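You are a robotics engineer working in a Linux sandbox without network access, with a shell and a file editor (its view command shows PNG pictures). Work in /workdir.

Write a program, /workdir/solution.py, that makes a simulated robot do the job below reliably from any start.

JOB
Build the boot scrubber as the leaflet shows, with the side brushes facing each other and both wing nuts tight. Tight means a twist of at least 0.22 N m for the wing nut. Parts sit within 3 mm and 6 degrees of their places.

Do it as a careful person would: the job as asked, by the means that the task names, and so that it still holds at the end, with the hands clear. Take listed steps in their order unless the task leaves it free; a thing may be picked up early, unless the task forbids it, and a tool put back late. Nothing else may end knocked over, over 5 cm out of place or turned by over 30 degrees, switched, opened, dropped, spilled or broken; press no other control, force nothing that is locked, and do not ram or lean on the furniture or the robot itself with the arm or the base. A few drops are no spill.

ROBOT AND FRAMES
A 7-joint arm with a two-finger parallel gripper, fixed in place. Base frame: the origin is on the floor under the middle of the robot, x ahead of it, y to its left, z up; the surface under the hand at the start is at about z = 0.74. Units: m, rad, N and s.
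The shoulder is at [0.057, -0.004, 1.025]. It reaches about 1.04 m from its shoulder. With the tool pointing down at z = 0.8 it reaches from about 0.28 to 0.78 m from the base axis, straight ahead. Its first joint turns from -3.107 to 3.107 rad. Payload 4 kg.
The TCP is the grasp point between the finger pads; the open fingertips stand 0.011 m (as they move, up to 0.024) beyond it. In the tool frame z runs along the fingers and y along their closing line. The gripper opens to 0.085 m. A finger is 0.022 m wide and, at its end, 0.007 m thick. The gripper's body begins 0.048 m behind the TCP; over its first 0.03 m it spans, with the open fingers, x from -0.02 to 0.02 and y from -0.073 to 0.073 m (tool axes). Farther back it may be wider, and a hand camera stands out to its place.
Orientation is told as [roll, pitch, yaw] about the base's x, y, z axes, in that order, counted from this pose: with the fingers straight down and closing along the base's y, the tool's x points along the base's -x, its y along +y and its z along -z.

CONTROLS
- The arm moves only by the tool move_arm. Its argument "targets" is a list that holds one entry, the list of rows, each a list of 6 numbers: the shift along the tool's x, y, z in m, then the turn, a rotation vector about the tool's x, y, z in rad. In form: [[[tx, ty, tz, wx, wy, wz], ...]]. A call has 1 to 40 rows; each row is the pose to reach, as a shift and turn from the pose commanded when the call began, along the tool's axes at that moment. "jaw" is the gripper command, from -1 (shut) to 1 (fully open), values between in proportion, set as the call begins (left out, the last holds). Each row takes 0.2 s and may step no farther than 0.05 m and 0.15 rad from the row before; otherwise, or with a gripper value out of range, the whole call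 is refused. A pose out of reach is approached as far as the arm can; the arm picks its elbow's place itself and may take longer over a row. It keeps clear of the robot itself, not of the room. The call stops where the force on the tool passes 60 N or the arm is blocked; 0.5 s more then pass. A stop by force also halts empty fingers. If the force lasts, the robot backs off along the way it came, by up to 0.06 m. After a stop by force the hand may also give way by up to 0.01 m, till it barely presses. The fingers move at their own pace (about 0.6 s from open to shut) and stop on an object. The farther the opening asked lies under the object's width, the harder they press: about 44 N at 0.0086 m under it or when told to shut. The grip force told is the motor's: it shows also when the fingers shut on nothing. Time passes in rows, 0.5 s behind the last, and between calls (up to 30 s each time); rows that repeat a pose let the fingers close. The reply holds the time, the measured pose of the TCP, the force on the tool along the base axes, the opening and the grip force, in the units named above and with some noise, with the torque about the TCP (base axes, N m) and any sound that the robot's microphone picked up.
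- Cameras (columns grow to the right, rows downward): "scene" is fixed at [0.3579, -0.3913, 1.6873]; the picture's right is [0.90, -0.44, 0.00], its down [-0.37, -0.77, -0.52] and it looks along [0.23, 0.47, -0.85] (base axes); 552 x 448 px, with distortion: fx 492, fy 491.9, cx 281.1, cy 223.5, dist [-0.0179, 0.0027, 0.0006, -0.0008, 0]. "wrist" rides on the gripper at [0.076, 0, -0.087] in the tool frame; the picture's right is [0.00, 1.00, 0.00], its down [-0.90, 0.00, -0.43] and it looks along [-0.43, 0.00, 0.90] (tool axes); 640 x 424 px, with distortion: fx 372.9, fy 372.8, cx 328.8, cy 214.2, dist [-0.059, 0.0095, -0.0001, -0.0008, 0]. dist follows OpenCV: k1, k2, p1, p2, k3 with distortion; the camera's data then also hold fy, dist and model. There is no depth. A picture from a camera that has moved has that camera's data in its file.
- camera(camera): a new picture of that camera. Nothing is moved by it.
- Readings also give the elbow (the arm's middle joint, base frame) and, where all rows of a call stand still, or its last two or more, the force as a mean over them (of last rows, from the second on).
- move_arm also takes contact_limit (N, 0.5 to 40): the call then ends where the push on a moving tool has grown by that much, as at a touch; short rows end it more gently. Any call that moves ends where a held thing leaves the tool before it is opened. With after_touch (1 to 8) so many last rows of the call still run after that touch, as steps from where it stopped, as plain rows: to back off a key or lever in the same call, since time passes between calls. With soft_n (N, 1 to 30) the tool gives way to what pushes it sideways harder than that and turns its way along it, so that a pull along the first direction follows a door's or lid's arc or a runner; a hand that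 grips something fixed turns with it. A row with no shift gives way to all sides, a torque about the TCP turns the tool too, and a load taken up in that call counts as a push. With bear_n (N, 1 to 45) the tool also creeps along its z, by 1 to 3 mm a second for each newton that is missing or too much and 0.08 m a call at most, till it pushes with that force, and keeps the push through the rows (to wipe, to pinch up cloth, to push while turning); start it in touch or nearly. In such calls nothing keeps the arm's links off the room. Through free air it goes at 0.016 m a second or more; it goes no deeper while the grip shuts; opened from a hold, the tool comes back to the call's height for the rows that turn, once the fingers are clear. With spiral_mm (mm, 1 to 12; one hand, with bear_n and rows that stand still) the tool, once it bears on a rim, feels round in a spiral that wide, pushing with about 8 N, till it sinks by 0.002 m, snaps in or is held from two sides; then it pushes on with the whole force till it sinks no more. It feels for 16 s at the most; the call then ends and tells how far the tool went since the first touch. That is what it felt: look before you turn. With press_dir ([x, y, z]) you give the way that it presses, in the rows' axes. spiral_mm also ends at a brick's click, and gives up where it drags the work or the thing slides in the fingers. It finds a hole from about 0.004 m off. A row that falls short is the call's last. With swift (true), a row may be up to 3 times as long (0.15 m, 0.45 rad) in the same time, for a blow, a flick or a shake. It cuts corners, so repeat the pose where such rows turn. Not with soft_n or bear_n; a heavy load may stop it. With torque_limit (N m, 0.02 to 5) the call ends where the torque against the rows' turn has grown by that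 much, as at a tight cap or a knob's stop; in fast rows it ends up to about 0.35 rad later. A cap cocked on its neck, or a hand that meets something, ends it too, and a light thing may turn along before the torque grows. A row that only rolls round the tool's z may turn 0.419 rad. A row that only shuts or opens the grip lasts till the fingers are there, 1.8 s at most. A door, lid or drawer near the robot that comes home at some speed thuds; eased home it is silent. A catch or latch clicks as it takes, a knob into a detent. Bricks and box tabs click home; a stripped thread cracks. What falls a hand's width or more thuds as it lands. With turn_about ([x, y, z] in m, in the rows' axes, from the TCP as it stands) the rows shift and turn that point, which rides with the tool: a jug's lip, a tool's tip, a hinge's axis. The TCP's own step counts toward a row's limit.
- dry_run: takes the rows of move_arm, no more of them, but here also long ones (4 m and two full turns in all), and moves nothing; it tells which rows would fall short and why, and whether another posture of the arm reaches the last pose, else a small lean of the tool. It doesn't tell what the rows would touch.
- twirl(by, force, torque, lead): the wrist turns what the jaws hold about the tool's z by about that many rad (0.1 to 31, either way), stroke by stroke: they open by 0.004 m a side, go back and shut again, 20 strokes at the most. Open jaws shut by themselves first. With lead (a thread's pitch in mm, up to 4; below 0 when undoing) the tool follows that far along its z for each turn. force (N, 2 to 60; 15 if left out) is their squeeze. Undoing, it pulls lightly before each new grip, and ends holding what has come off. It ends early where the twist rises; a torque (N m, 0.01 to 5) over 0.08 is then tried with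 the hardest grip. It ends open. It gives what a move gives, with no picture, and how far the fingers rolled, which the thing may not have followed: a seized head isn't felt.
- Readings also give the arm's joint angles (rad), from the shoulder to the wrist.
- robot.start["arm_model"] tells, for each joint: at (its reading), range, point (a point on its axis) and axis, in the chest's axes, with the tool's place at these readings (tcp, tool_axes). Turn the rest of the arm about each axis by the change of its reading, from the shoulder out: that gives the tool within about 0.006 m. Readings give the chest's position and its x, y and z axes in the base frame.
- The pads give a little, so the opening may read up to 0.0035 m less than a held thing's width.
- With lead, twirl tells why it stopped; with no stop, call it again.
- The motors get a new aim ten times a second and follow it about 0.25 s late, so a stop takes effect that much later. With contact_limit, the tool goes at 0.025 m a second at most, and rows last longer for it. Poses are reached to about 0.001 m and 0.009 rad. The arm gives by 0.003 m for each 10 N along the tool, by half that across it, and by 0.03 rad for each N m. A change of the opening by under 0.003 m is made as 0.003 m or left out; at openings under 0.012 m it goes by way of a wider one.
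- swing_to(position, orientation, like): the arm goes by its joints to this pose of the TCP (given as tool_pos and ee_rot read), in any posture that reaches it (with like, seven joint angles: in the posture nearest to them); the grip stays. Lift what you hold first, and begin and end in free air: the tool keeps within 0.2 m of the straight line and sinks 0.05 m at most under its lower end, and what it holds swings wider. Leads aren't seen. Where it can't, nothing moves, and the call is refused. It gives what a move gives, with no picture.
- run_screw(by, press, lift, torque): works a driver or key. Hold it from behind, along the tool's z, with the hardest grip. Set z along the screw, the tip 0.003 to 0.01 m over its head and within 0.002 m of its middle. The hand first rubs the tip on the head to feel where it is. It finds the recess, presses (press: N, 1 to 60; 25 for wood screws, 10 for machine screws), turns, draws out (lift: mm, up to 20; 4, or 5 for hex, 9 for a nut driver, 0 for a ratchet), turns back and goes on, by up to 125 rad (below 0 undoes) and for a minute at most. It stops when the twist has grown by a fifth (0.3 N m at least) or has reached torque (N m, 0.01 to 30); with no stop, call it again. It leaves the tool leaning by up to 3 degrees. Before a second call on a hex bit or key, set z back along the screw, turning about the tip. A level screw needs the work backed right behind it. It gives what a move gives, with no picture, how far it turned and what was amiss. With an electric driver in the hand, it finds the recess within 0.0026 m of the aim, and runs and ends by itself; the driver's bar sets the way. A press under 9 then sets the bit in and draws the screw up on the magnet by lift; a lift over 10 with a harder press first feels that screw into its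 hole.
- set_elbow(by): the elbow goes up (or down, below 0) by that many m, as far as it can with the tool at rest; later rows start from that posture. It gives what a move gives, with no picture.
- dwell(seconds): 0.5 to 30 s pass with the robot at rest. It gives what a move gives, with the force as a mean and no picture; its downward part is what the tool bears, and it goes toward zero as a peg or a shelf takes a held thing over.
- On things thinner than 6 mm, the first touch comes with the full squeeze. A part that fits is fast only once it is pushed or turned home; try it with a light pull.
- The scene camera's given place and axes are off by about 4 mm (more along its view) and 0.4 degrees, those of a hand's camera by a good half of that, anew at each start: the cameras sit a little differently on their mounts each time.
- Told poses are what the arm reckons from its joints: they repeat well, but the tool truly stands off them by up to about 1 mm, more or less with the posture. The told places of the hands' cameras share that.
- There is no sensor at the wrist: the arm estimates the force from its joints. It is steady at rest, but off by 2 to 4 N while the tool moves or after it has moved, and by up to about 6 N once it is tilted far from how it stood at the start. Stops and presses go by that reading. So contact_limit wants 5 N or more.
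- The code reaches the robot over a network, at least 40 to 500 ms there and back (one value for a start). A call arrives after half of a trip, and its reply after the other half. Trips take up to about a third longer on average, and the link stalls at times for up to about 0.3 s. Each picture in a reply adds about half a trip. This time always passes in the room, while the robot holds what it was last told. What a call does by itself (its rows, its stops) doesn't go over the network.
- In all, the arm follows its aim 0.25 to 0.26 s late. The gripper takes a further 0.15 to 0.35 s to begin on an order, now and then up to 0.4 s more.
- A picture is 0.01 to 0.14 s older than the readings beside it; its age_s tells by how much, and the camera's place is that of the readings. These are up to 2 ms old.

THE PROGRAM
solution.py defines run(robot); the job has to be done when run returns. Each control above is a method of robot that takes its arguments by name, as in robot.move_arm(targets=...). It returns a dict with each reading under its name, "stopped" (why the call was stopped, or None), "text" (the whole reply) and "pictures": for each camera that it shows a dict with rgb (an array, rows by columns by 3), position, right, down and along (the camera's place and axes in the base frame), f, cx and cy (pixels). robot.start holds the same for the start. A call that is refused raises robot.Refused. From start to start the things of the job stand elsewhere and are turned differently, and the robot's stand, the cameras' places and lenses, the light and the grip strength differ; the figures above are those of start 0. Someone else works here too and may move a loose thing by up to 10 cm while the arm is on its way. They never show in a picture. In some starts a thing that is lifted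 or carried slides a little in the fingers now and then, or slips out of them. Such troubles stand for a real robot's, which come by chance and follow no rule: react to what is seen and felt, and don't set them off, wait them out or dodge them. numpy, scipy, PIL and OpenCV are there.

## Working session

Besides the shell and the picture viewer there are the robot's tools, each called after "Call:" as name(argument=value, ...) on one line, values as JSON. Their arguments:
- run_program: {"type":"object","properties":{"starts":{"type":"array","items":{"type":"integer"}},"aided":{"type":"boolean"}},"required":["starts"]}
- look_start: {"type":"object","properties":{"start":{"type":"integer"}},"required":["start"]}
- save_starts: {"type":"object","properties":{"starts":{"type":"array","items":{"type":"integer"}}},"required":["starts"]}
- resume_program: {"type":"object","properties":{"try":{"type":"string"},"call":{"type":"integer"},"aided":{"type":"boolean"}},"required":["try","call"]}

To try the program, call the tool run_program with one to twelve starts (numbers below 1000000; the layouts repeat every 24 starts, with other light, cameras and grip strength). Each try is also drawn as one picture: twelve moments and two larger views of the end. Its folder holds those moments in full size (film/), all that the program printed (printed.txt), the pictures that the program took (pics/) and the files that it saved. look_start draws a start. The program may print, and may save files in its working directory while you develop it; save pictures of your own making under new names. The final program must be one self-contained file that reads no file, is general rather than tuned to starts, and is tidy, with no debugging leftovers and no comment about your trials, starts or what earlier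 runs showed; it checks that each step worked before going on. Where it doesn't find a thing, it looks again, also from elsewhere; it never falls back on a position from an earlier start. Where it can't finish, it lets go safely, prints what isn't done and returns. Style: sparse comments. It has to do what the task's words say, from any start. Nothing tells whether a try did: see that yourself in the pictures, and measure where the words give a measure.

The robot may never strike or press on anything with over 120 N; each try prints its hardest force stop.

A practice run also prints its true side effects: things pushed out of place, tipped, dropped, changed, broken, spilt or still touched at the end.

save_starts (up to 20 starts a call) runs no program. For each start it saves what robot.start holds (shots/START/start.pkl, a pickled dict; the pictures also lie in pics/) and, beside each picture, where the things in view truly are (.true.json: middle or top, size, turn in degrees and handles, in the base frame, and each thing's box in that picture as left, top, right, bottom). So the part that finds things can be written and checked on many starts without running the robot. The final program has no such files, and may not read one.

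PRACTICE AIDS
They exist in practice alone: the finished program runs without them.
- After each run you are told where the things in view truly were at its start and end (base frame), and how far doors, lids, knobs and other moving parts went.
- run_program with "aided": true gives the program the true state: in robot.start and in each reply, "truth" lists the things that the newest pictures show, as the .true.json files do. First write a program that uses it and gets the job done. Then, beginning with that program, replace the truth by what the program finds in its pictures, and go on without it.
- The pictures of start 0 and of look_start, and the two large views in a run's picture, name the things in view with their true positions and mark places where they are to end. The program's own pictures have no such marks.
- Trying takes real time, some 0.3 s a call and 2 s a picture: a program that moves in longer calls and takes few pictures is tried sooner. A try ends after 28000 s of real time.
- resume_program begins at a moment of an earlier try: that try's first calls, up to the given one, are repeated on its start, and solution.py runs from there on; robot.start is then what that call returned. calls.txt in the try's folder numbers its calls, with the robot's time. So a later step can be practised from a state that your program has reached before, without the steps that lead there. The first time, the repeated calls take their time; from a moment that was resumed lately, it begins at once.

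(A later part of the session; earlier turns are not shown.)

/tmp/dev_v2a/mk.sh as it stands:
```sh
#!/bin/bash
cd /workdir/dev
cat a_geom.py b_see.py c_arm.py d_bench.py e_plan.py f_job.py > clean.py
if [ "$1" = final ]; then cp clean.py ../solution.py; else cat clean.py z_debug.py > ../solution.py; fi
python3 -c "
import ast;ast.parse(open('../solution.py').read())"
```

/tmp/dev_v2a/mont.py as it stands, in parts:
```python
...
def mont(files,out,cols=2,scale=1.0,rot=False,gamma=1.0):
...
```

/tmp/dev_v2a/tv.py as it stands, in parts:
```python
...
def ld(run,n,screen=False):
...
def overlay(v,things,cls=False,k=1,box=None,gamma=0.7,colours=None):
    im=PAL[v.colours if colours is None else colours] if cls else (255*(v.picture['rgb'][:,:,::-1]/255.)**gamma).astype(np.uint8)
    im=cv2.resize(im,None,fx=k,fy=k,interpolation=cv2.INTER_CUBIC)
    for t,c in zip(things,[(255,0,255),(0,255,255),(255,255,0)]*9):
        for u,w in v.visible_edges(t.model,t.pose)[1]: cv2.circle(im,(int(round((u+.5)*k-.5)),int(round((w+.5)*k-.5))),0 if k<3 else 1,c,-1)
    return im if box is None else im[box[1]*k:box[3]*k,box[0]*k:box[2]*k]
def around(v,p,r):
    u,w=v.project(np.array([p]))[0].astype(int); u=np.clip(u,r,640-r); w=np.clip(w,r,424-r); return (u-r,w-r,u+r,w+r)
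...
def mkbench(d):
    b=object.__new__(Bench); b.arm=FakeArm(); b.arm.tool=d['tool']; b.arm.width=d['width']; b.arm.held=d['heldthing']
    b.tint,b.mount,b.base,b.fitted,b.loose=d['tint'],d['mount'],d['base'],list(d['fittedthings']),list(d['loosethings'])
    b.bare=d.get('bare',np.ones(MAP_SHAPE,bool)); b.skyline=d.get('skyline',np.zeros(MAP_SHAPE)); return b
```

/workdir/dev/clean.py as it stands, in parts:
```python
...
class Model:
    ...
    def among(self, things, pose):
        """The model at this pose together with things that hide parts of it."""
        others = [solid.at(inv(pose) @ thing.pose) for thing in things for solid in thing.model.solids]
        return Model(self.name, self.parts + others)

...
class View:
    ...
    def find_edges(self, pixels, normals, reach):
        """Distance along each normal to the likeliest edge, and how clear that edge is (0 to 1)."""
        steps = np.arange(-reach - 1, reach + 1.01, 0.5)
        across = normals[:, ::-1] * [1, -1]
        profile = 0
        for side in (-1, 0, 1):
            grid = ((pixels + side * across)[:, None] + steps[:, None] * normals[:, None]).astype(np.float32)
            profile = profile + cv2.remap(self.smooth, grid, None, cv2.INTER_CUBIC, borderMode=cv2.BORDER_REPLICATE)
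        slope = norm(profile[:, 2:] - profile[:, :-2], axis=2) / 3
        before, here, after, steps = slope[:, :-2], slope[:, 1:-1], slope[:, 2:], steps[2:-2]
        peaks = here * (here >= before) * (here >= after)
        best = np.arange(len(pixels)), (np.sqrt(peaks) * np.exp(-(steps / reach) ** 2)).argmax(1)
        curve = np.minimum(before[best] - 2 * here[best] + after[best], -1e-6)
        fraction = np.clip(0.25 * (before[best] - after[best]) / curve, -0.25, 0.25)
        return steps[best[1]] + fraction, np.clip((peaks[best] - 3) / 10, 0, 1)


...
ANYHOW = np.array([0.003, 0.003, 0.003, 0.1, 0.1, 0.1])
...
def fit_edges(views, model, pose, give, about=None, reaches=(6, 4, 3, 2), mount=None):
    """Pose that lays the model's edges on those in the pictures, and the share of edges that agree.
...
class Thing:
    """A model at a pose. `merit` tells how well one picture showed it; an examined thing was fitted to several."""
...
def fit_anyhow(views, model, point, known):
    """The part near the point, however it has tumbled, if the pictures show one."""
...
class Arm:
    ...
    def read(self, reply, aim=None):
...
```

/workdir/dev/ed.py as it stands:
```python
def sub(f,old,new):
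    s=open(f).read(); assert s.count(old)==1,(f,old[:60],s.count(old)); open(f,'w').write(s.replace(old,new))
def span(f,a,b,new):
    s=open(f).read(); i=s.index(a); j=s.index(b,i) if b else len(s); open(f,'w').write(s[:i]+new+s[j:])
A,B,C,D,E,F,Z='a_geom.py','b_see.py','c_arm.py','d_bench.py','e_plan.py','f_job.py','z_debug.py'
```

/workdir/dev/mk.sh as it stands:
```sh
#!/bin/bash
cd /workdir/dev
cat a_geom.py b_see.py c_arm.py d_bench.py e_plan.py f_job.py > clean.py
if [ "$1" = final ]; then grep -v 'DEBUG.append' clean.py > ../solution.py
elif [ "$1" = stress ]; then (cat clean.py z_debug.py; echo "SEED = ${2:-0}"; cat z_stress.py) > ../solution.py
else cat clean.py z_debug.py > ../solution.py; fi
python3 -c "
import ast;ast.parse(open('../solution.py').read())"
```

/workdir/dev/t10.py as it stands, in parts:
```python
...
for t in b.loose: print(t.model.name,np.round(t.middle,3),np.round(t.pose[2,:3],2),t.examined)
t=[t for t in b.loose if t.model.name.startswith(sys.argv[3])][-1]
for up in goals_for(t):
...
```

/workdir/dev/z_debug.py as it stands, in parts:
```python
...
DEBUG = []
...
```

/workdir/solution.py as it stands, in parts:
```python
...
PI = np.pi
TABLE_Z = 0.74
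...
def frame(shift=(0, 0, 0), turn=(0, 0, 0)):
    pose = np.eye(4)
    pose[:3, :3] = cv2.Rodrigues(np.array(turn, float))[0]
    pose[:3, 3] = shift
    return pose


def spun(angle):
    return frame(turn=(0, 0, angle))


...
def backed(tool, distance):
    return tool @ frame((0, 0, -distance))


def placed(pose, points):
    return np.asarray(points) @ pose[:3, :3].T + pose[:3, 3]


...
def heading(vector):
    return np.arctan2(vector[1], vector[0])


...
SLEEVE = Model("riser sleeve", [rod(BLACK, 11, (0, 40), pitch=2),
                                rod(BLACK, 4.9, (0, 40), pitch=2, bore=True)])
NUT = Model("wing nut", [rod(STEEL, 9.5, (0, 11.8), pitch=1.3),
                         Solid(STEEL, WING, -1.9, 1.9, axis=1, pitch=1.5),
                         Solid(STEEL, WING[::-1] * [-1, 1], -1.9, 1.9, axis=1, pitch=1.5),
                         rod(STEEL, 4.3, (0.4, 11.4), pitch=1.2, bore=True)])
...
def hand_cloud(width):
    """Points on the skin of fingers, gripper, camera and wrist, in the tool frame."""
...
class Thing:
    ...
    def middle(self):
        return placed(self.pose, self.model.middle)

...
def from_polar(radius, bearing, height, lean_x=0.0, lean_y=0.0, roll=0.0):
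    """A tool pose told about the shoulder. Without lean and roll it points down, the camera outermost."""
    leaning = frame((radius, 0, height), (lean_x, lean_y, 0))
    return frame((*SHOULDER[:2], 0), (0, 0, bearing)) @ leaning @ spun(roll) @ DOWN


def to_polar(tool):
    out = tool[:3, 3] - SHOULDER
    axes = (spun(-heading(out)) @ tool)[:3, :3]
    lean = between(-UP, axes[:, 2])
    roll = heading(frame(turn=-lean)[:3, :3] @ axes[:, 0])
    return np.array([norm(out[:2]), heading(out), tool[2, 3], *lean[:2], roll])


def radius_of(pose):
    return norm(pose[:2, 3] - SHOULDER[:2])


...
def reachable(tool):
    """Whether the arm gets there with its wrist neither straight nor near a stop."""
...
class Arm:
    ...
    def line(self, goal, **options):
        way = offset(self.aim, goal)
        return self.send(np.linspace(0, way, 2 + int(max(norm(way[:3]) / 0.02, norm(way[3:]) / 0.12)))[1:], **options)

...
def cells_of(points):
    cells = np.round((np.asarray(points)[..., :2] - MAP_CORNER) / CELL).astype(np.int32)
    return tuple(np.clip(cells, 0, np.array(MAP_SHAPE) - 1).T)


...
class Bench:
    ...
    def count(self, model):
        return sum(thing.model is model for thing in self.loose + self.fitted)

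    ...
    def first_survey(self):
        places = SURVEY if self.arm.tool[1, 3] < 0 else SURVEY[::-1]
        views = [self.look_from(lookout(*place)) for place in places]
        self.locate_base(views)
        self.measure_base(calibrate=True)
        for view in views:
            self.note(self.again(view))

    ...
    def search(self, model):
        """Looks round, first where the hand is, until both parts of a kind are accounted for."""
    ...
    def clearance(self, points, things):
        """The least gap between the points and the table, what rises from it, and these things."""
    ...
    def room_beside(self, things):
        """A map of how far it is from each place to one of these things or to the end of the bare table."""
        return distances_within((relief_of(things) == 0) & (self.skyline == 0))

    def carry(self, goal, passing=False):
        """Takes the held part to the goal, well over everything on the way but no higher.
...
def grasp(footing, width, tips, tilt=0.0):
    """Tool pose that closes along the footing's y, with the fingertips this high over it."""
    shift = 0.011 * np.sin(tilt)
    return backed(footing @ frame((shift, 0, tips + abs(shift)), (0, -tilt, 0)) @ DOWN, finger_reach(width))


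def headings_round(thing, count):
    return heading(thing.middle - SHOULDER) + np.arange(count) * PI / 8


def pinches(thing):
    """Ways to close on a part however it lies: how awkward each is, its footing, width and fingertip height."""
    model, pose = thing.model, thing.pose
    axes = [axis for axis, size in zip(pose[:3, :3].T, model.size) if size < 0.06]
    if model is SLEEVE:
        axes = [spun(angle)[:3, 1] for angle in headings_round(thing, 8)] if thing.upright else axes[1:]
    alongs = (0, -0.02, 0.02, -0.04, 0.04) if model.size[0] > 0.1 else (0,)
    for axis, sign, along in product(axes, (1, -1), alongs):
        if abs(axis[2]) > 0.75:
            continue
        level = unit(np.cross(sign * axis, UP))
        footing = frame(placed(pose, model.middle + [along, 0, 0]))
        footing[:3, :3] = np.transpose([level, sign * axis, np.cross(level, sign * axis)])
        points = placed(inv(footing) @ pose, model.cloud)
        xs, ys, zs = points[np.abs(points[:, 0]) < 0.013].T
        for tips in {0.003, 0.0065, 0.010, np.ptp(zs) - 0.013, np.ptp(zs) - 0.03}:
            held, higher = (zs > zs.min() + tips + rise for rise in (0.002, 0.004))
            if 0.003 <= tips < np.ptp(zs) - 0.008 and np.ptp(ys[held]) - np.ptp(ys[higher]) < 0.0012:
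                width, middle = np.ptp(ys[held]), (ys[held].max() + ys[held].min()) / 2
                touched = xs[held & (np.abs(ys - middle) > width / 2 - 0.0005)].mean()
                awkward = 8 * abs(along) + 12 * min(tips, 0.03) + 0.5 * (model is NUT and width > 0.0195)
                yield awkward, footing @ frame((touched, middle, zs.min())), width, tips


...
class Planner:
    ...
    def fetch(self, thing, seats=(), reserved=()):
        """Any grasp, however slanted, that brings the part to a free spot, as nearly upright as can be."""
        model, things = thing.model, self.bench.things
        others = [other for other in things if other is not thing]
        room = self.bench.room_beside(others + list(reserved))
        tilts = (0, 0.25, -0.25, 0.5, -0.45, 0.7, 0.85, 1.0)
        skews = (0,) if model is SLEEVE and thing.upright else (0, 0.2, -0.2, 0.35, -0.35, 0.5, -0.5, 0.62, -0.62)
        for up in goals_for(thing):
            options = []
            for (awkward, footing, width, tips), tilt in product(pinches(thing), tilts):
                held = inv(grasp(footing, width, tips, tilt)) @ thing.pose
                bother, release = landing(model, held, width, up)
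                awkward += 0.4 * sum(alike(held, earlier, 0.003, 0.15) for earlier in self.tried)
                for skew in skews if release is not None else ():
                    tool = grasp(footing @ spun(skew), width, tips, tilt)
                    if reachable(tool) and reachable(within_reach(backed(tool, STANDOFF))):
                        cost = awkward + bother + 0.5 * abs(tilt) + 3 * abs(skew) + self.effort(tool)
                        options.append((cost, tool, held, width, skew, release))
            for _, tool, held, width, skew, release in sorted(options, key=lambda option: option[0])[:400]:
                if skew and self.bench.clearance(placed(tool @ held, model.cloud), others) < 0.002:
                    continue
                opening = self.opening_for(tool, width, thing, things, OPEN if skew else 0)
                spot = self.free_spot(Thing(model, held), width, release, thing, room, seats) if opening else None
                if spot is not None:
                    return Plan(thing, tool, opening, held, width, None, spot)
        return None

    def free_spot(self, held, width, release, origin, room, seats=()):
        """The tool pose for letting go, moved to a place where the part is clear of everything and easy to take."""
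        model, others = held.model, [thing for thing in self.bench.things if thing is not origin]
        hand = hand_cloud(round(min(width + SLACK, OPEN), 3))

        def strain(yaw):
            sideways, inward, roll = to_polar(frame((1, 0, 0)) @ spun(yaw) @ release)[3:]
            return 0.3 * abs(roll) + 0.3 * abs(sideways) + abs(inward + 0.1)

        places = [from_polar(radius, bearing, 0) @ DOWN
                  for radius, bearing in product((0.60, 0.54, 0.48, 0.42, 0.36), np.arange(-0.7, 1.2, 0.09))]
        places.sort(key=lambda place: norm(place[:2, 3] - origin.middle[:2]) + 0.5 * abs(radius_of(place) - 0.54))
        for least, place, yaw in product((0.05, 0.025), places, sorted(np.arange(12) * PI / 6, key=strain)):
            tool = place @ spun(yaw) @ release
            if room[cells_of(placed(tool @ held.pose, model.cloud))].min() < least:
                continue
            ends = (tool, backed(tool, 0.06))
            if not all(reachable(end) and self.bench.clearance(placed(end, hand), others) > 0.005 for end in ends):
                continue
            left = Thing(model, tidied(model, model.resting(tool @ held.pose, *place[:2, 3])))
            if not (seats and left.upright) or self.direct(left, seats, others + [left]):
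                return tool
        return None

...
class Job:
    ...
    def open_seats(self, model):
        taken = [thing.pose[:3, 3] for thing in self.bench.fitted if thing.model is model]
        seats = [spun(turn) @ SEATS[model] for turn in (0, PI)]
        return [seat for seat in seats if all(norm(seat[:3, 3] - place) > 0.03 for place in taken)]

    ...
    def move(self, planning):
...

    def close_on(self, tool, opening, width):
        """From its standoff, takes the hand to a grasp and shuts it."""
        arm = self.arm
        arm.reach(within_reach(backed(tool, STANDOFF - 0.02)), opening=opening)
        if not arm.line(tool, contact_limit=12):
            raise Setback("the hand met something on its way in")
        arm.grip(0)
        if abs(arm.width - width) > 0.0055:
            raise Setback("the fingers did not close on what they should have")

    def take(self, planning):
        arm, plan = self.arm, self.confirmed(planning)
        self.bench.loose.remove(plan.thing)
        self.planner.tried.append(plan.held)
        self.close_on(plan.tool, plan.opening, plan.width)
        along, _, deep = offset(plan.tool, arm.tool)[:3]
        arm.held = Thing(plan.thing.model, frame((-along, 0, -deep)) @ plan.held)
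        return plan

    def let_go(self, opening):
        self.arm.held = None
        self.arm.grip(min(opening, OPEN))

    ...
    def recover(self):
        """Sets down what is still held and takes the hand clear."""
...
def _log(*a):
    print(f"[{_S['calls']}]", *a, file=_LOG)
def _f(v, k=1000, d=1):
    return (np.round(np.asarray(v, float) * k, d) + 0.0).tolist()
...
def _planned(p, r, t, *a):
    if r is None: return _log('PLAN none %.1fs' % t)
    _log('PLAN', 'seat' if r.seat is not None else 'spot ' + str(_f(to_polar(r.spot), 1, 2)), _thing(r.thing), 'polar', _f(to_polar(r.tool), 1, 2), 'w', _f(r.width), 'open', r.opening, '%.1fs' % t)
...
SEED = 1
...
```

View /workdir/v/a.png

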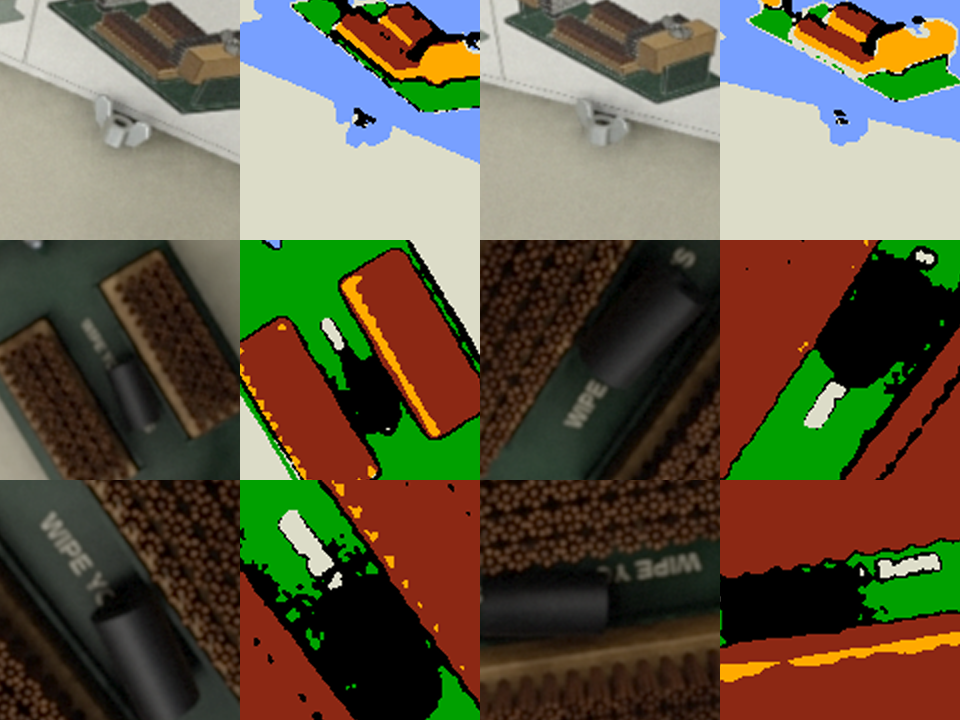

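```bash
cd /workdir/dev; python3 - <<'E'
from ed import *
sub(E,'''    if model is SLEEVE:
        axes = [spun(angle)[:3, 1] for angle in headings_round(thing, 8)] if thing.upright else axes[1:]
''','''    if model is SLEEVE:
        axes = [spun(angle)[:3, 1] for angle in headings_round(thing, 8)] if thing.upright else axes[1:]
    elif model is NUT:
        axes = axes[1:]
        yield from wing_pinches(thing)
''')
sub(E,'''def pinches(thing):''','''def wing_pinches(nut):
    """A nut on its side rests on one wing, so only fingertips that graze the ground catch both."""
    x, y, _ = placed(nut.pose, [0, 0, 0.015])
    ground = placed(nut.pose, NUT.corners)[:, 2].min()
    for turn in (PI / 2, -PI / 2) if abs(nut.pose[2, 0]) < 0.5 else ():
        place = x, y, TABLE_Z if ground < TABLE_Z + 0.004 else ground
        yield 0.5, frame(place, (0, 0, heading(nut.pose[:3, 0]) + turn)), 0.042, 0.0


def pinches(thing):''')
sub(E,'''                awkward = 8 * abs(along) + 12 * min(tips, 0.03) + 0.5 * (model is NUT and width > 0.0195)
''','''                awkward = 8 * abs(along) + 12 * min(tips, 0.03)
''')
sub(E,'''                held = inv(grasp(footing, width, tips, tilt)) @ thing.pose
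''','''                if tilt and not tips:
                    continue
                held = inv(grasp(footing, width, tips, tilt)) @ thing.pose
''')
sub(E,"for skew in skews if release is not None else ():","for skew in () if release is None else skews if tips else (0,):")
sub(E,'''        places.sort(key=lambda place: norm(place[:2, 3] - origin.middle[:2]) + 0.5 * abs(radius_of(place) - 0.54))''',
'''        places.sort(key=lambda place: norm(place[:2, 3] - origin.middle[:2]) + 1.5 * abs(radius_of(place) - 0.55))''')
sub(F,'''        if abs(arm.width - width) > 0.0055:
''','''        if not width - give < arm.width < width + 0.0055:
''')
sub(F,"def close_on(self, tool, opening, width):","def close_on(self, tool, opening, width, give=0.0055):")
sub(F,"self.close_on(plan.tool, plan.opening, plan.width)","self.close_on(plan.tool, plan.opening, plan.width, 0.011 if plan.seat is None else 0.0055)")
E
cat > z_nut.py <<'E'

def _build(j):
    b, arm = j.bench, j.arm
    rng = np.random.default_rng(int(abs(arm.robot.start['tool_pos'][1]) * 1e4) + SEED)
    b.first_survey()
    seats = j.open_seats(NUT)
    for k in range(TRIALS):
        try:
            if b.count(NUT) < 2: b.search(NUT)
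            lying = [t for t in b.loose if t.model is NUT and not t.upright]
            def planning():
                nuts = sorted((t for t in b.loose if t.model is NUT), key=lambda t: (t.upright, norm(t.middle - arm.tool[:3, 3])))
                p = j.planner.fetch(nuts[0], seats); _planned(j.planner, p, 0); return p
            if lying:
                j.move(planning)
                _log('RESULT', [round(np.degrees(np.arccos(np.clip(t.pose[2, 2], -1, 1)))) for t in b.loose if t.model is NUT])
            else:
                j.take(planning); j.planner.tried.clear()
                room = b.room_beside(b.things)
                for _ in range(500):
                    g = from_polar(rng.uniform(.45, .68), rng.uniform(-.6, 1.0), .80, rng.uniform(-1.1, 1.1), rng.uniform(-1.1, 0), rng.uniform(-2, 2))
                    if reachable(g) and g[2, 2] > -0.55 and room[cells_of(g[:3, 3])] > .09 and b.clearance(placed(g, hand_cloud(.04)), b.things) > .02: break
                b.carry(g); _log('DROP', _f(to_polar(g), 1, 2)); j.let_go(.06); arm.line(backed(arm.aim, .05))
        except Setback: j.recover()
Job.build = _build
E
./mk.sh; (echo "SEED=1; TRIALS=14"; cat z_nut.py) >> ../solution.py; python3 t10.py 017_start22 162 wing | head -6
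```

```text
wing nut [ 0.477 -0.242  0.75 ] [-0.36  0.93 -0.  ] True
up [0. 0. 1.]
 w 42 tips 0.0 roll 1.7  - 1.9 - 0.8 - 0.6 o o
 w 42 tips 0.0 roll -1.5  1.2 - 0.8 - 0.7 - - -
 w 21 tips 5.9 roll -3.1  - - - - - - - -
 w 21 tips 10.0 roll -3.1  - - - - - - - -
```

Call:
run_program(starts=[22,3,1,7,10,13], aided=true)

```text
start 22: the program ran to its end; ended at 660 s after 257 calls; force stops 0; side effects: none; picture: runs/018_start22/film.png
truly, at the start (base frame, m): scrubber base middle [0.636, 0.113, 0.795], turned 28.0 degrees; sole brush middle [0.57, 0.343, 0.759], turned -44.0 degrees; riser sleeve middle [0.804, 0.296, 0.76], turned -5.0 degrees; side brush middle [0.628, 0.535, 0.762], turned -12.0 degrees; sole brush middle [0.76, -0.096, 0.759], turned 48.0 degrees; riser sleeve middle [0.625, -0.251, 0.76], turned -28.0 degrees; side brush middle [0.621, -0.095, 0.762], turned 63.0 degrees; wing nut middle [0.517, 0.457, 0.751], turned -32.0 degrees; wing nut middle [0.506, -0.098, 0.751], turned 45.0 degrees
truly, at the end (base frame, m): scrubber base middle [0.636, 0.113, 0.795], turned 28.0 degrees; sole brush middle [0.57, 0.343, 0.759], turned -44.0 degrees; riser sleeve middle [0.804, 0.296, 0.76], turned -5.0 degrees; side brush middle [0.628, 0.535, 0.762], turned -12.0 degrees; riser sleeve middle [0.625, -0.251, 0.76], turned -28.0 degrees; side brush middle [0.621, -0.095, 0.762], turned 63.0 degrees; wing nut middle [0.517, 0.457, 0.751], turned -32.0 degrees; wing nut middle [0.347, 0.458, 0.751], turned -122.0 degrees
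setback: the wing nut slipped out of the fingers
setback: the fingers did not close on what they should have
The boot scrubber is built and both wing nuts are tight.

start 3: the program ran to its end; ended at 759 s after 293 calls; force stops 0; side effects: none; picture: runs/018_start3/film.png
truly, at the start (base frame, m): scrubber base middle [0.648, 0.232, 0.795], turned -79.0 degrees; sole brush middle [0.784, 0.495, 0.759], turned 13.0 degrees; riser sleeve middle [0.538, 0.414, 0.76], turned 168.0 degrees; side brush middle [0.671, 0.586, 0.762], turned 105.0 degrees; sole brush middle [0.649, 0.027, 0.759], turned -116.0 degrees; riser sleeve middle [0.504, 0.144, 0.76], turned 117.0 degrees; side brush middle [0.418, 0.132, 0.762], turned -31.0 degrees; wing nut middle [0.468, 0.365, 0.751], turned 154.0 degrees; wing nut middle [0.307, 0.09, 0.751], turned -163.0 degrees
truly, at the end (base frame, m): scrubber base middle [0.648, 0.232, 0.795], turned -79.0 degrees; sole brush middle [0.784, 0.495, 0.759], turned 13.0 degrees; riser sleeve middle [0.538, 0.414, 0.76], turned 168.0 degrees; side brush middle [0.671, 0.586, 0.762], turned 105.0 degrees; sole brush middle [0.649, 0.027, 0.759], turned -116.0 degrees; riser sleeve middle [0.504, 0.144, 0.76], turned 117.0 degrees; side brush middle [0.418, 0.132, 0.762], turned -31.0 degrees; wing nut middle [0.426, -0.21, 0.749], turned -48.0 degrees; wing nut middle [0.307, 0.09, 0.751], turned -163.0 degrees
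setback: the wing nut slipped out of the fingers
setback: the wing nut is coming loose
The boot scrubber is built and both wing nuts are tight.

start 1: the program ran to its end; ended at 677 s after 264 calls; force stops 0; side effects: none; picture: runs/018_start1/film.png
truly, at the start (base frame, m): scrubber base middle [0.613, 0.119, 0.795], turned 175.0 degrees; sole brush middle [0.496, 0.463, 0.759], turned -131.0 degrees; riser sleeve middle [0.796, 0.215, 0.76], turned 137.0 degrees; side brush middle [0.405, 0.294, 0.762], turned -123.0 degrees; sole brush middle [0.412, 0.016, 0.759], turned 126.0 degrees; riser sleeve middle [0.786, 0.011, 0.76], turned 63.0 degrees; side brush middle [0.745, -0.197, 0.762], turned -38.0 degrees; wing nut middle [0.505, 0.341, 0.751], turned 123.0 degrees; wing nut middle [0.704, -0.069, 0.751], turned 157.0 degrees
truly, at the end (base frame, m): scrubber base middle [0.613, 0.119, 0.795], turned 175.0 degrees; sole brush middle [0.496, 0.463, 0.759], turned -131.0 degrees; riser sleeve middle [0.796, 0.215, 0.76], turned 137.0 degrees; side brush middle [0.405, 0.294, 0.762], turned -123.0 degrees; sole brush middle [0.412, 0.016, 0.759], turned 126.0 degrees; riser sleeve middle [0.786, 0.011, 0.76], turned 63.0 degrees; side brush middle [0.745, -0.197, 0.762], turned -38.0 degrees; wing nut middle [0.505, 0.341, 0.751], turned 123.0 degrees; wing nut middle [0.502, -0.281, 0.748], turned -11.0 degrees
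setback: the fingers did not close on what they should have
setback: the wing nut slipped out of the fingers
setback: the fingers did not close on what they should have
setback: the wing nut is no longer where it was
setback: the wing nut is no longer where it was
The boot scrubber is built and both wing nuts are tight.

start 7: the program ran to its end; ended at 739 s after 257 calls; force stops 0; side effects: none; picture: runs/018_start7/film.png
truly, at the start (base frame, m): scrubber base middle [0.436, 0.128, 0.795], turned -103.0 degrees; sole brush middle [0.684, 0.496, 0.759], turned 13.0 degrees; riser sleeve middle [0.59, 0.438, 0.76], turned 177.0 degrees; side brush middle [0.582, 0.611, 0.762], turned -149.0 degrees; sole brush middle [0.668, 0.084, 0.759], turned 153.0 degrees; riser sleeve middle [0.694, 0.18, 0.76], turned -4.0 degrees; side brush middle [0.483, -0.148, 0.762], turned 8.0 degrees; wing nut middle [0.357, 0.36, 0.751], turned -90.0 degrees; wing nut middle [0.624, 0.27, 0.751], turned 149.0 degrees
truly, at the end (base frame, m): scrubber base middle [0.436, 0.128, 0.795], turned -103.0 degrees; sole brush middle [0.684, 0.496, 0.759], turned 13.0 degrees; riser sleeve middle [0.59, 0.438, 0.76], turned 177.0 degrees; side brush middle [0.582, 0.611, 0.762], turned -149.0 degrees; sole brush middle [0.669, 0.086, 0.759], turned 151.0 degrees; riser sleeve middle [0.694, 0.18, 0.76], turned -4.0 degrees; side brush middle [0.483, -0.148, 0.762], turned 8.0 degrees; wing nut middle [0.357, 0.36, 0.751], turned -90.0 degrees; wing nut middle [0.674, -0.19, 0.749], turned -155.0 degrees; glue bottle middle [0.93, -0.36, 0.827], turned -100.0 degrees
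The boot scrubber is built and both wing nuts are tight.

start 10: the program ran to its end; ended at 616 s after 225 calls; force stops 0; side effects: none; picture: runs/018_start10/film.png
truly, at the start (base frame, m): scrubber base middle [0.453, 0.068, 0.795], turned 155.0 degrees; sole brush middle [0.602, 0.374, 0.759], turned 131.0 degrees; riser sleeve middle [0.545, 0.266, 0.76], turned 48.0 degrees; side brush middle [0.532, 0.507, 0.762], turned -136.0 degrees; sole brush middle [0.705, -0.206, 0.759], turned 49.0 degrees; riser sleeve middle [0.743, 0.078, 0.76], turned 121.0 degrees; side brush middle [0.525, -0.292, 0.762], turned 155.0 degrees; wing nut middle [0.741, 0.22, 0.751], turned 102.0 degrees; wing nut middle [0.658, 0.089, 0.751], turned 5.0 degrees
truly, at the end (base frame, m): scrubber base middle [0.453, 0.068, 0.795], turned 155.0 degrees; sole brush middle [0.588, 0.401, 0.759], turned 124.0 degrees; riser sleeve middle [0.567, 0.267, 0.76], turned 67.0 degrees; side brush middle [0.531, 0.51, 0.762], turned -136.0 degrees; sole brush middle [0.706, -0.207, 0.759], turned 49.0 degrees; riser sleeve middle [0.743, 0.078, 0.76], turned 121.0 degrees; side brush middle [0.525, -0.292, 0.762], turned 155.0 degrees; wing nut middle [0.777, 0.009, 0.749], turned -65.0 degrees; wing nut middle [0.337, 0.464, 0.751], turned 154.0 degrees
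setback: the fingers did not close on what they should have
setback: the fingers did not close on what they should have
setback: the wing nut slipped out of the fingers
setback: the fingers did not close on what they should have
setback: the fingers did not close on what they should have
The boot scrubber is built and both wing nuts are tight.

start 13: the program ran to its end; ended at 714 s after 259 calls; force stops 0; side effects: none; picture: runs/018_start13/film.png
truly, at the start (base frame, m): scrubber base middle [0.561, -0.165, 0.795], turned 99.0 degrees; sole brush middle [0.803, 0.466, 0.759], turned 167.0 degrees; riser sleeve middle [0.627, 0.101, 0.76], turned 72.0 degrees; side brush middle [0.573, 0.561, 0.762], turned -113.0 degrees; sole brush middle [0.533, 0.087, 0.759], turned 137.0 degrees; riser sleeve middle [0.726, 0.256, 0.76], turned -66.0 degrees; side brush middle [0.75, 0.044, 0.762], turned 123.0 degrees; wing nut middle [0.52, 0.367, 0.751], turned -74.0 degrees; wing nut middle [0.747, -0.119, 0.751], turned -56.0 degrees
truly, at the end (base frame, m): scrubber base middle [0.561, -0.165, 0.795], turned 99.0 degrees; sole brush middle [0.803, 0.466, 0.759], turned 167.0 degrees; riser sleeve middle [0.627, 0.101, 0.76], turned 72.0 degrees; side brush middle [0.573, 0.561, 0.762], turned -113.0 degrees; sole brush middle [0.533, 0.087, 0.759], turned 137.0 degrees; riser sleeve middle [0.728, 0.254, 0.76], turned -66.0 degrees; side brush middle [0.75, 0.044, 0.762], turned 123.0 degrees; wing nut middle [0.52, 0.367, 0.751], turned -74.0 degrees; wing nut middle [0.55, 0.231, 0.751], turned 111.0 degrees
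setback: the wing nut slipped out of the fingers
setback: the wing nut is no longer where it was
setback: the wing nut slipped out of the fingers
setback: the wing nut slipped out of the fingers
The boot scrubber is built and both wing nuts are tight.
```

```bash
cd /workdir; cat > dev/nutlog.py <<'E'
import sys,re,glob
for f in sorted(glob.glob(f'/workdir/runs/{sys.argv[1]}_*/log.txt')):
    L=open(f).read().split('\n'); o=f.split('/')[-2]+': '; plan=None
    for l in L:
        if 'PLAN spot' in l:
            m=re.search(r'PLAN spot (\[.*?\]).*? tilt (\S+) m.*polar (\[.*?\]) w (\S+)',l); plan=m
        elif 'PLAN none' in l: o+=' NONE'
        elif plan and "{'jaw': -1.0}" in l:
            g=eval(plan[3]); s=eval(plan[1]); w=re.search(r' w (\S+)',l)[1]
            if float(plan[2])>10: o+=f"\n  {l.split()[0]} t{float(plan[2]):.0f} r{g[0]} roll{g[5]} w{float(plan[4]):.0f}/{float(w)*1e3:.0f} lean{(s[3]**2+s[4]**2)**.5:.1f}"
            plan=None
        elif 'RESULT' in l: o+=' ->'+l.split('RESULT')[1]
        elif 'SETBACK' in l: o+=' !'+l.split('SETBACK')[1][-14:]
        elif 'DROP' in l: o+=' D'
    print(o)
E
python3 dev/nutlog.py 018
```

```text
018_start1:  D D D D D
  [109] t91 r0.71 roll-0.06 w42/4 lean1.1 !ey should have !of the fingers D
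  [158] t89 r0.71 roll1.86 w42/4 lean1.1 !ey should have D D D !r where it was !r where it was
018_start10:  D D
  [61] t91 r0.54 roll-0.52 w42/4 lean1.1 !ey should have D D
  [107] t92 r0.62 roll0.27 w42/4 lean0.0 !ey should have
  [123] t92 r0.62 roll0.83 w42/42 lean1.2 !of the fingers D
  [151] t90 r0.6 roll2.29 w42/6 lean1.1 !ey should have D D D D
  [221] t91 r0.56 roll-0.34 w42/18 lean1.1 !ey should have
018_start13:  D
  [42] t129 r0.41 roll-0.25 w42/43 lean0.7 -> [0, 90]
  [58] t90 r0.54 roll1.57 w42/42 lean1.1 -> [0, 0] D
  [89] t89 r0.65 roll-2.04 w42/42 lean1.1 !of the fingers D !r where it was
  [150] t178 r0.7 roll0.31 w19/19 lean0.0 D
  [167] t92 r0.61 roll2.58 w42/42 lean1.2 -> [0, 0] D D
  [219] t90 r0.7 roll-0.23 w21/12 lean0.1 -> [0, 88]
  [234] t88 r0.54 roll-1.55 w42/42 lean1.1 !of the fingers
  [252] t93 r0.55 roll0.88 w42/42 lean1.2 !of the fingers
018_start22:  D !of the fingers D D D
  [123] t93 r0.69 roll0.87 w42/42 lean1.2 -> [0, 0] D
  [155] t179 r0.55 roll0.19 w19/19 lean0.0 -> [0, 179]
  [170] t179 r0.54 roll-0.01 w19/0 lean0.0 !ey should have
  [186] t180 r0.6 roll-0.05 w19/19 lean0.0 -> [0, 180]
  [201] t180 r0.54 roll-0.09 w19/19 lean0.0 -> [0, 179]
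  [216] t179 r0.54 roll0.0 w19/19 lean0.0 -> [0, 180]
  [231] t180 r0.54 roll0.0 w19/19 lean0.2 -> [0, 180]
  [246] t180 r0.54 roll0.01 w19/19 lean0.2 -> [0, 180]
018_start3:  D
  [41] t90 r0.55 roll2.43 w42/41 lean1.1 -> [0, 0] D
  [98] t90 r0.5 roll2.39 w42/41 lean1.1 D
  [116] t90 r0.54 roll2.23 w42/41 lean1.1 -> [0, 0] D
  [149] t91 r0.47 roll-0.1 w42/41 lean1.1 !of the fingers D
  [189] t92 r0.56 roll1.37 w21/20 lean0.1 -> [0, 91]
  [205] t91 r0.54 roll1.78 w42/41 lean1.1 !s coming loose D D
  [270] t93 r0.57 roll1.64 w42/41 lean1.2 -> [0, 0] D
018_start7:  D
  [41] t90 r0.61 roll0.52 w42/42 lean1.1 -> [0, 0] D D
  [98] t91 r0.65 roll-2.68 w42/42 lean1.1 -> [0, 0] D D D
  [169] t90 r0.58 roll-0.88 w42/42 lean1.1 -> [0, 0] D
  [200] t91 r0.56 roll2.61 w42/42 lean1.1 -> [0, 0] D
  [236] t91 r0.71 roll-2.16 w42/42 lean1.1 -> [0, 0] D
```

```bash
cd /workdir/dev; f=../runs/018_start22/log.txt; n=$(grep -B3 -E '^\[186\]' $f | grep -o 'look [0-9]*' | tail -1); grep -E "^\[18[0-5]\]   look" $f; python3 t10.py 018_start22 $(grep -E "^\[18[0-5]\]   look" $f | tail -1 | awk '{print $3}') wing | head -22 | cut -c1-90; for x in 1:10[7-9] 1:15[6-8] 10:6[01] 10:12[2-5] 13:23[3-6] 13:25[1-4] 3:14[89] 3:150 3:20[4-7]; do grep -E "^\[${x#*:}\]    \." ../runs/018_start${x%:*}/log.txt | sed 's/Mz.* w / w /; s/ q \[.*\]//; s/    . move//' | cut -c1-175; done
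```

```text
[181]   look 56 t 466
[183]   look 57 t 474
wing nut [0.403 0.498 0.751] [ 0. -0. -1.] True
wing nut [0.517 0.457 0.751] [0. 0. 1.] False
sole brush [0.572 0.343 0.759] [0. 0. 1.] False
riser sleeve [ 0.626 -0.251  0.76 ] [0. 0. 1.] False
side brush [0.627 0.534 0.762] [0. 0. 1.] False
side brush [ 0.619 -0.095  0.762] [0. 0. 1.] False
sole brush [ 0.758 -0.096  0.759] [0. 0. 1.] False
riser sleeve [0.805 0.294 0.76 ] [0. 0. 1.] False
up [0. 0. 1.]
 w 42 tips 0.0 roll 0.3  0.0 0.1 r 0.3 r r r r
 w 42 tips 0.0 roll -2.8  r r r r r r r r
 w 4 tips 10.0 roll -1.3  0.0 0.1 0.1 0.2 0.2 0.4 o o
 w 19 tips 6.5 roll -1.3  0.0 0.1 0.1 0.2 0.2 0.4 o o
 w 19 tips 7.8 roll -1.3  0.0 0.1 0.1 0.2 0.2 0.4 o o
 w 19 tips 3.0 roll -1.3  0.0 0.1 0.1 0.2 0.2 0.4 o o
 w 4 tips 10.0 roll 1.9  0.0 0.1 0.1 0.2 0.2 r r r
 w 19 tips 6.5 roll 1.9  0.0 0.1 0.1 0.2 0.2 r r r
 w 19 tips 7.8 roll 1.9  0.0 0.1 0.1 0.2 0.2 r r r
 w 19 tips 3.0 roll 1.9  0.0 0.1 0.1 0.2 0.2 r r r
[[ 0.453 -0.892  0.     0.517]
 [ 0.892  0.453  0.     0.457]
 [ 0.     0.     1.     0.74 ]
[107] 2 {'jaw': 0.6} p [654.1, 387.4, 851.4] r [0.002, 0.0, -2.62] F [0.4, -1.7, -0.8]  w 0.0683 0.0
[108] 5 {'contact_limit': 12} p [657.2, 389.2, 761.9] r [0.002, 0.002, -2.62] F [0.8, -1.8, -0.5]  w 0.0683 0.0
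[109] 1 {'jaw': -1.0} p [657.4, 390.5, 764.2] r [-0.002, 0.004, -2.62] F [0.0, 1.0, 1.6]  w 0.0039 16.0
[156] 2 {'jaw': 0.6} p [660.0, 375.3, 852.2] r [0.002, -0.002, -0.721] F [1.0, -1.4, -0.7]  w 0.0683 0.0
[157] 5 {'contact_limit': 12} p [660.0, 375.3, 761.6] r [0.002, -0.002, -0.721] F [1.4, -1.9, 0.5]  w 0.0683 0.1
[158] 1 {'jaw': -1.0} p [661.3, 376.4, 764.1] r [0.002, -0.002, -0.721] F [1.7, -0.1, 2.4]  w 0.0039 15.8
[60] 5 {'contact_limit': 12} p [378.9, 437.1, 761.6] r [0.0, 0.0, -2.724] F [-0.1, 0.3, 1.7]  w 0.0685 0.0
[61] 1 {'jaw': -1.0} p [379.0, 436.8, 764.2] r [-0.002, 0.002, -2.724] F [0.6, -0.9, 6.3]  w 0.004 19.2
[122] 5 {'contact_limit': 12} p [380.9, 524.8, 761.9] r [-0.002, 0.0, -1.288] F [0.1, 0.6, 1.0]  w 0.0685 0.1
[123] 1 {'jaw': -1.0} p [381.5, 525.4, 762.6] r [-0.002, 0.002, -1.288] F [-0.5, 0.1, 1.0]  w 0.0418 23.0
[124] 14  p [356.1, 451.6, 817.4] r [-0.028, 1.147, -0.585] F [-1.0, 1.0, 1.9]  w 0.0418 22.5
[125]    . set_  {'by': 0.2} p [356.1, 452.3, 816.6] r [-0.028, 1.145, -0.585] F [0.0, 0.7, 1.9]  w 0.0418 22.8 out of reach, approached as far as the arm can: row 1
[233] 5 {'contact_limit': 12} p [565.4, 191.9, 761.8] r [0.002, 0.003, 1.951] F [0.1, 0.2, -0.1]  w 0.0684 0.2
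[234] 1 {'jaw': -1.0} p [565.4, 191.9, 762.4] r [0.0, 0.003, 1.951] F [0.0, 0.3, -0.1]  w 0.0418 44.9
[235] 13  p [558.2, 207.1, 817.8] r [-0.033, 1.089, 1.93] F [-0.2, -0.2, -2.9]  w 0.0418 44.5
[236] 3 {'contact_limit': 7} p [558.6, 207.1, 763.1] r [-0.031, 1.087, 1.932] F [0.0, 1.0, -1.4]  w 0.0299 0.0 stopped in row 3: the held thing left the tool; the commanded po
[251] 5 {'contact_limit': 12} p [548.0, 263.6, 761.5] r [-0.002, -0.002, -1.77] F [-0.3, -0.4, 0.8]  w 0.068 0.0
[252] 1 {'jaw': -1.0} p [547.9, 263.6, 762.1] r [-0.002, -0.002, -1.77] F [-0.1, -0.5, 0.9]  w 0.0418 44.4
[253] 24  p [558.7, 212.0, 819.1] r [0.291, 1.081, 2.271] F [-1.1, 0.4, -1.4]  w 0.0418 45.0
[254] 3  p [559.0, 209.1, 817.0] r [0.042, 1.164, 1.98] F [-1.2, 2.3, -2.0]  w 0.0418 44.6
[148] 5 {'contact_limit': 12} p [457.9, -245.9, 761.8] r [0.003, 0.0, 2.482] F [-1.2, 0.8, 1.0]  w 0.0684 0.1
[149] 1 {'jaw': -1.0} p [458.2, -246.5, 762.5] r [0.0, 0.002, 2.482] F [-0.6, 0.0, 1.7]  w 0.0414 29.6
[150] 19  p [533.6, -259.9, 816.9] r [0.012, 1.135, 1.058] F [-1.0, 2.3, 0.4]  w 0.0414 29.6
[204] 5 {'contact_limit': 12} p [503.5, -302.4, 761.6] r [0.002, 0.0, -1.958] F [-1.9, 0.1, 0.6]  w 0.0684 0.0
[205] 1 {'jaw': -1.0} p [503.7, -302.5, 762.8] r [0.002, 0.0, -1.958] F [-1.0, -0.6, 3.2]  w 0.0414 29.5
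[206] 25  p [507.6, -301.5, 831.4] r [0.717, 0.496, 2.025] F [0.2, 0.8, 0.8]  w 0.0411 29.1
[207] 9  p [508.7, -301.7, 817.3] r [0.021, 1.138, 0.976] F [0.9, 2.4, 0.9]  w 0.0411 29.9
```

```bash
cd /workdir/dev; sed -i 's/^t=\[t for t in b.loose if t.model.name.startswith(sys.argv\[3\])\]\[-1\]/t=max([t for t in b.loose if t.model.name.startswith(sys.argv[3])],key=lambda t:t.examined)/; /^awk,foot/,$d' t10.py; python3 t10.py 018_start22 57 wing | grep -v '\- - - - - - - -' | sed -n '9,30p' | cut -c1-90
```

```text
up [0. 0. 1.]
up [0. 1. 0.]
 w 42 tips 0.0 roll -1.6  - - - 2.0 - o o o
 w 42 tips 0.0 roll 1.5  - - - - 2.1 - - -
up [-0. -1. -0.]
 w 42 tips 0.0 roll -1.6  - - - - 2.0 - - -
 w 42 tips 0.0 roll 1.5  - - - 2.0 - 1.6 1.3 1.0
up [-0. -0. -1.]
 w 42 tips 0.0 roll -1.6  0.0 0.1 0.2 0.3 0.3 o o o
 w 42 tips 0.0 roll 1.5  0.0 0.2 0.1 0.4 0.3 0.5 0.7 0.8
 w 19 tips 7.7 roll -0.1  0.0 0.1 0.1 r r r r r
 w 19 tips 10.0 roll -0.1  0.0 0.1 0.1 r r r r r
 w 19 tips 6.5 roll -0.1  0.0 0.1 0.1 r r r r r
 w 19 tips 3.0 roll -0.1  0.0 0.1 0.1 r r r r r
 w 19 tips 7.7 roll 3.1  r r r r r r r r
 w 19 tips 10.0 roll 3.1  r r r r r r r r
 w 19 tips 6.5 roll 3.1  r r r r r r r r
 w 19 tips 3.0 roll 3.1  r r r r r r r r
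```

```bash
cd /workdir/dev; cat > t13.py <<'E'
from tv import *
import re
run='017_start4'
ex=[];k=0
for l in open(f'../runs/{run}/log.txt'):
    m=re.search(r'look (\d+)',l)
    if m: k=int(m[1])
    m=re.search(r'EXAMINE (\[.*?\])',l)
    if m and k>45: ex.append((k,np.array(eval(m[1]))/1e3))
true=ld(run,331)[1]['loosethings']; true=[t for t in true if t.model is SLEEVE and t.examined][0]
def job(a):
    k,p=a
    vs=[ld(run,n) for n in range(k-2,k+1)]; d=vs[0][1]; vs=[v for v,_ in vs]
    b=mkbench(d); b.loose=[t for t in b.loose if not(t.examined and t.model is SLEEVE)]
    t=fit_anyhow(vs,SLEEVE,p,b.things)
    pose,sh=fit_edges(vs,SLEEVE.among(b.things,true.pose),true.pose,ANYHOW,reaches=(3,2))
    return f"{k} d{norm(p[:2]-true.middle[:2])*1e3:.0f} fit {np.round(DEBUG[-1],2)} {t and np.round((t.middle-true.middle)*1e3)} true {sh:.2f}"
if __name__=='__main__':
    from multiprocessing import Pool
    for o in Pool(2).map(job,ex[:int(sys.argv[1])]): print(o)
E
python3 t13.py 16
```

```text
Traceback (most recent call last):
  File "/workdir/dev/t13.py", line 10, in <module>
    true=ld(run,331)[1]['loosethings']; true=[t for t in true if t.model is SLEEVE and t.examined][0]
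                                             ~~~~~~~~~~~~~~~~~~~~~~~~~~~~~~~~~~~~~~~~~~~~~~~~~~~~~^^^
IndexError: list index out of range
```

```bash
cd /workdir/dev; sed -i 's/true=ld(run,331)/true=ld(run,332)/' t13.py; python3 - <<'E'
from tv import *
for n in (330,331,332): print([(t.model.name,t.examined) for t in ld('017_start4',n)[1]['loosethings']])
E
python3 - <<'E'
import re
s=open('t13.py').read()
s=re.sub(r"true=ld.*\n","true=Thing(SLEEVE,frame((0.6565,0.1086,0.7632))@spun(np.radians(YAW))@frame(turn=(0,PI/2,0))@frame((0,0,-0.02)))\n",s)
s=s.replace("run='017_start4'","run='017_start4'; YAW=32")
open('t13.py','w').write(s)
E
python3 t13.py 16
```

```text
[('riser sleeve', np.False_), ('wing nut', np.False_), ('side brush', np.False_), ('wing nut', np.False_), ('side brush', np.False_)]
[('riser sleeve', np.False_), ('wing nut', np.False_), ('side brush', np.False_), ('wing nut', np.False_), ('side brush', np.False_)]
[('riser sleeve', np.False_), ('wing nut', np.False_), ('side brush', np.False_), ('wing nut', np.False_), ('side brush', np.False_)]
49 d24 fit [0.29 0.99 0.98] None true 0.11
52 d65 fit [0.4  0.95 0.92] None true 0.26
55 d12 fit [0.28 0.99 0.96] None true 0.16
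58 d67 fit [0.42 0.97 0.94] None true 0.24
62 d140 fit [0.16 0.68 0.56] None true 0.09
65 d180 fit [0.22 0.85 0.29] None true 0.13
69 d291 fit [0.29 0.3  0.62] None true 0.00
72 d332 fit [0.48 0.53 1.  ] None true 0.00
75 d259 fit [0.25 0.37 0.89] None true 0.00
81 d221 fit [0.25 0.84 0.25] None true 0.82
84 d112 fit [0.19 0.85 0.56] None true 0.12
96 d23 fit [0.3  0.99 0.98] None true 0.12
99 d139 fit [0.18 0.75 0.57] None true 0.10
102 d15 fit [0.31 1.   0.99] None true 0.14
105 d174 fit [0.19 0.93 0.32] None true 0.13
110 d296 fit [0.29 0.35 0.83] None true 0.00
```

```bash
cd /workdir/dev; cat > t14.py <<'E'
from tv import *
ims=[]
vs=[ld('017_start4',n) for n in (47,48,49)]; d=vs[0][1]
print([t for t in d['truth'] if 'sleeve' in t['name']], np.degrees(heading(d['base'][:3,0])))
b=mkbench(d)
true=Thing(SLEEVE,frame((0.6565,0.1086,0.7632))@spun(np.radians(32))@frame(turn=(0,PI/2,0))@frame((0,0,-0.02)))
for v,_ in vs:
    bx=around(v,true.middle,60); ims.append(overlay(v,[Thing(SLEEVE.among(b.things,true.pose),true.pose)],k=3,box=bx,gamma=.45))
mont(ims,'/workdir/v/a.png',3)
E
python3 t14.py | cut -c1-600
```

```text
[{'name': 'riser sleeve', 'centre': [0.64, 0.098, 0.762], 'size': [0.022, 0.021, 0.04], 'yaw': 124.0, 'tilt': 90, 'foot_top_z': [0.748, 0.777]}, {'name': 'riser sleeve', 'centre': [0.898, -0.095, 0.76], 'size': [0.022, 0.021, 0.04], 'yaw': 175.0, 'tilt': 0, 'foot_top_z': [0.74, 0.78]}] -136.43983297171533
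```

View /workdir/v/a.png

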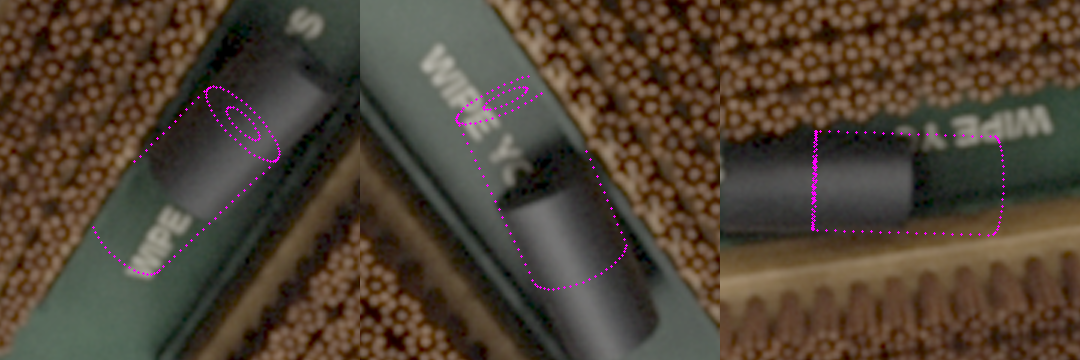

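```bash
cd /workdir/dev; sed -i 's/frame((0.6565,0.1086,0.7632))/frame((0.6396,0.098,0.7627))/' t13.py; python3 t13.py 4; python3 - <<'E'
from ed import *
sub(B,'''        return steps[best[1]] + fraction, np.clip((peaks[best] - 3) / 10, 0, 1)''',
'''        gloom = np.clip(np.sqrt(3 * 70 / np.maximum(profile.mean((1, 2)), 1)), 1, 2)
        return steps[best[1]] + fraction, np.clip((gloom * peaks[best] - 3) / 10, 0, 1)''')
E
python3 t13.py 11
```

```text
49 d5 fit [0.29 0.99 0.98] None true 0.27
52 d66 fit [0.4  0.95 0.92] None true 0.54
55 d30 fit [0.28 0.99 0.96] None true 0.34
58 d79 fit [0.42 0.97 0.94] None true 0.54
49 d5 fit [0.46 0.99 0.98] [-0. -0.  1.] true 0.45
52 d66 fit [0.53 0.95 0.92] [1. 1. 7.] true 0.68
55 d30 fit [0.52 0.99 0.98] [-0. -0.  1.] true 0.53
58 d79 fit [0.52 0.97 0.94] [1. 2. 7.] true 0.67
62 d120 fit [0.21 0.72 0.53] None true 0.43
65 d161 fit [0.36 0.86 0.28] None true 0.52
69 d305 fit [0.36 0.3  0.63] None true 0.00
72 d346 fit [0.52 0.53 1.  ] None true 0.00
75 d272 fit [0.3  0.37 0.81] None true 0.00
81 d213 fit [0.35 0.82 0.25] None true 0.00
84 d95 fit [0.24 0.85 0.56] None true 0.45
```

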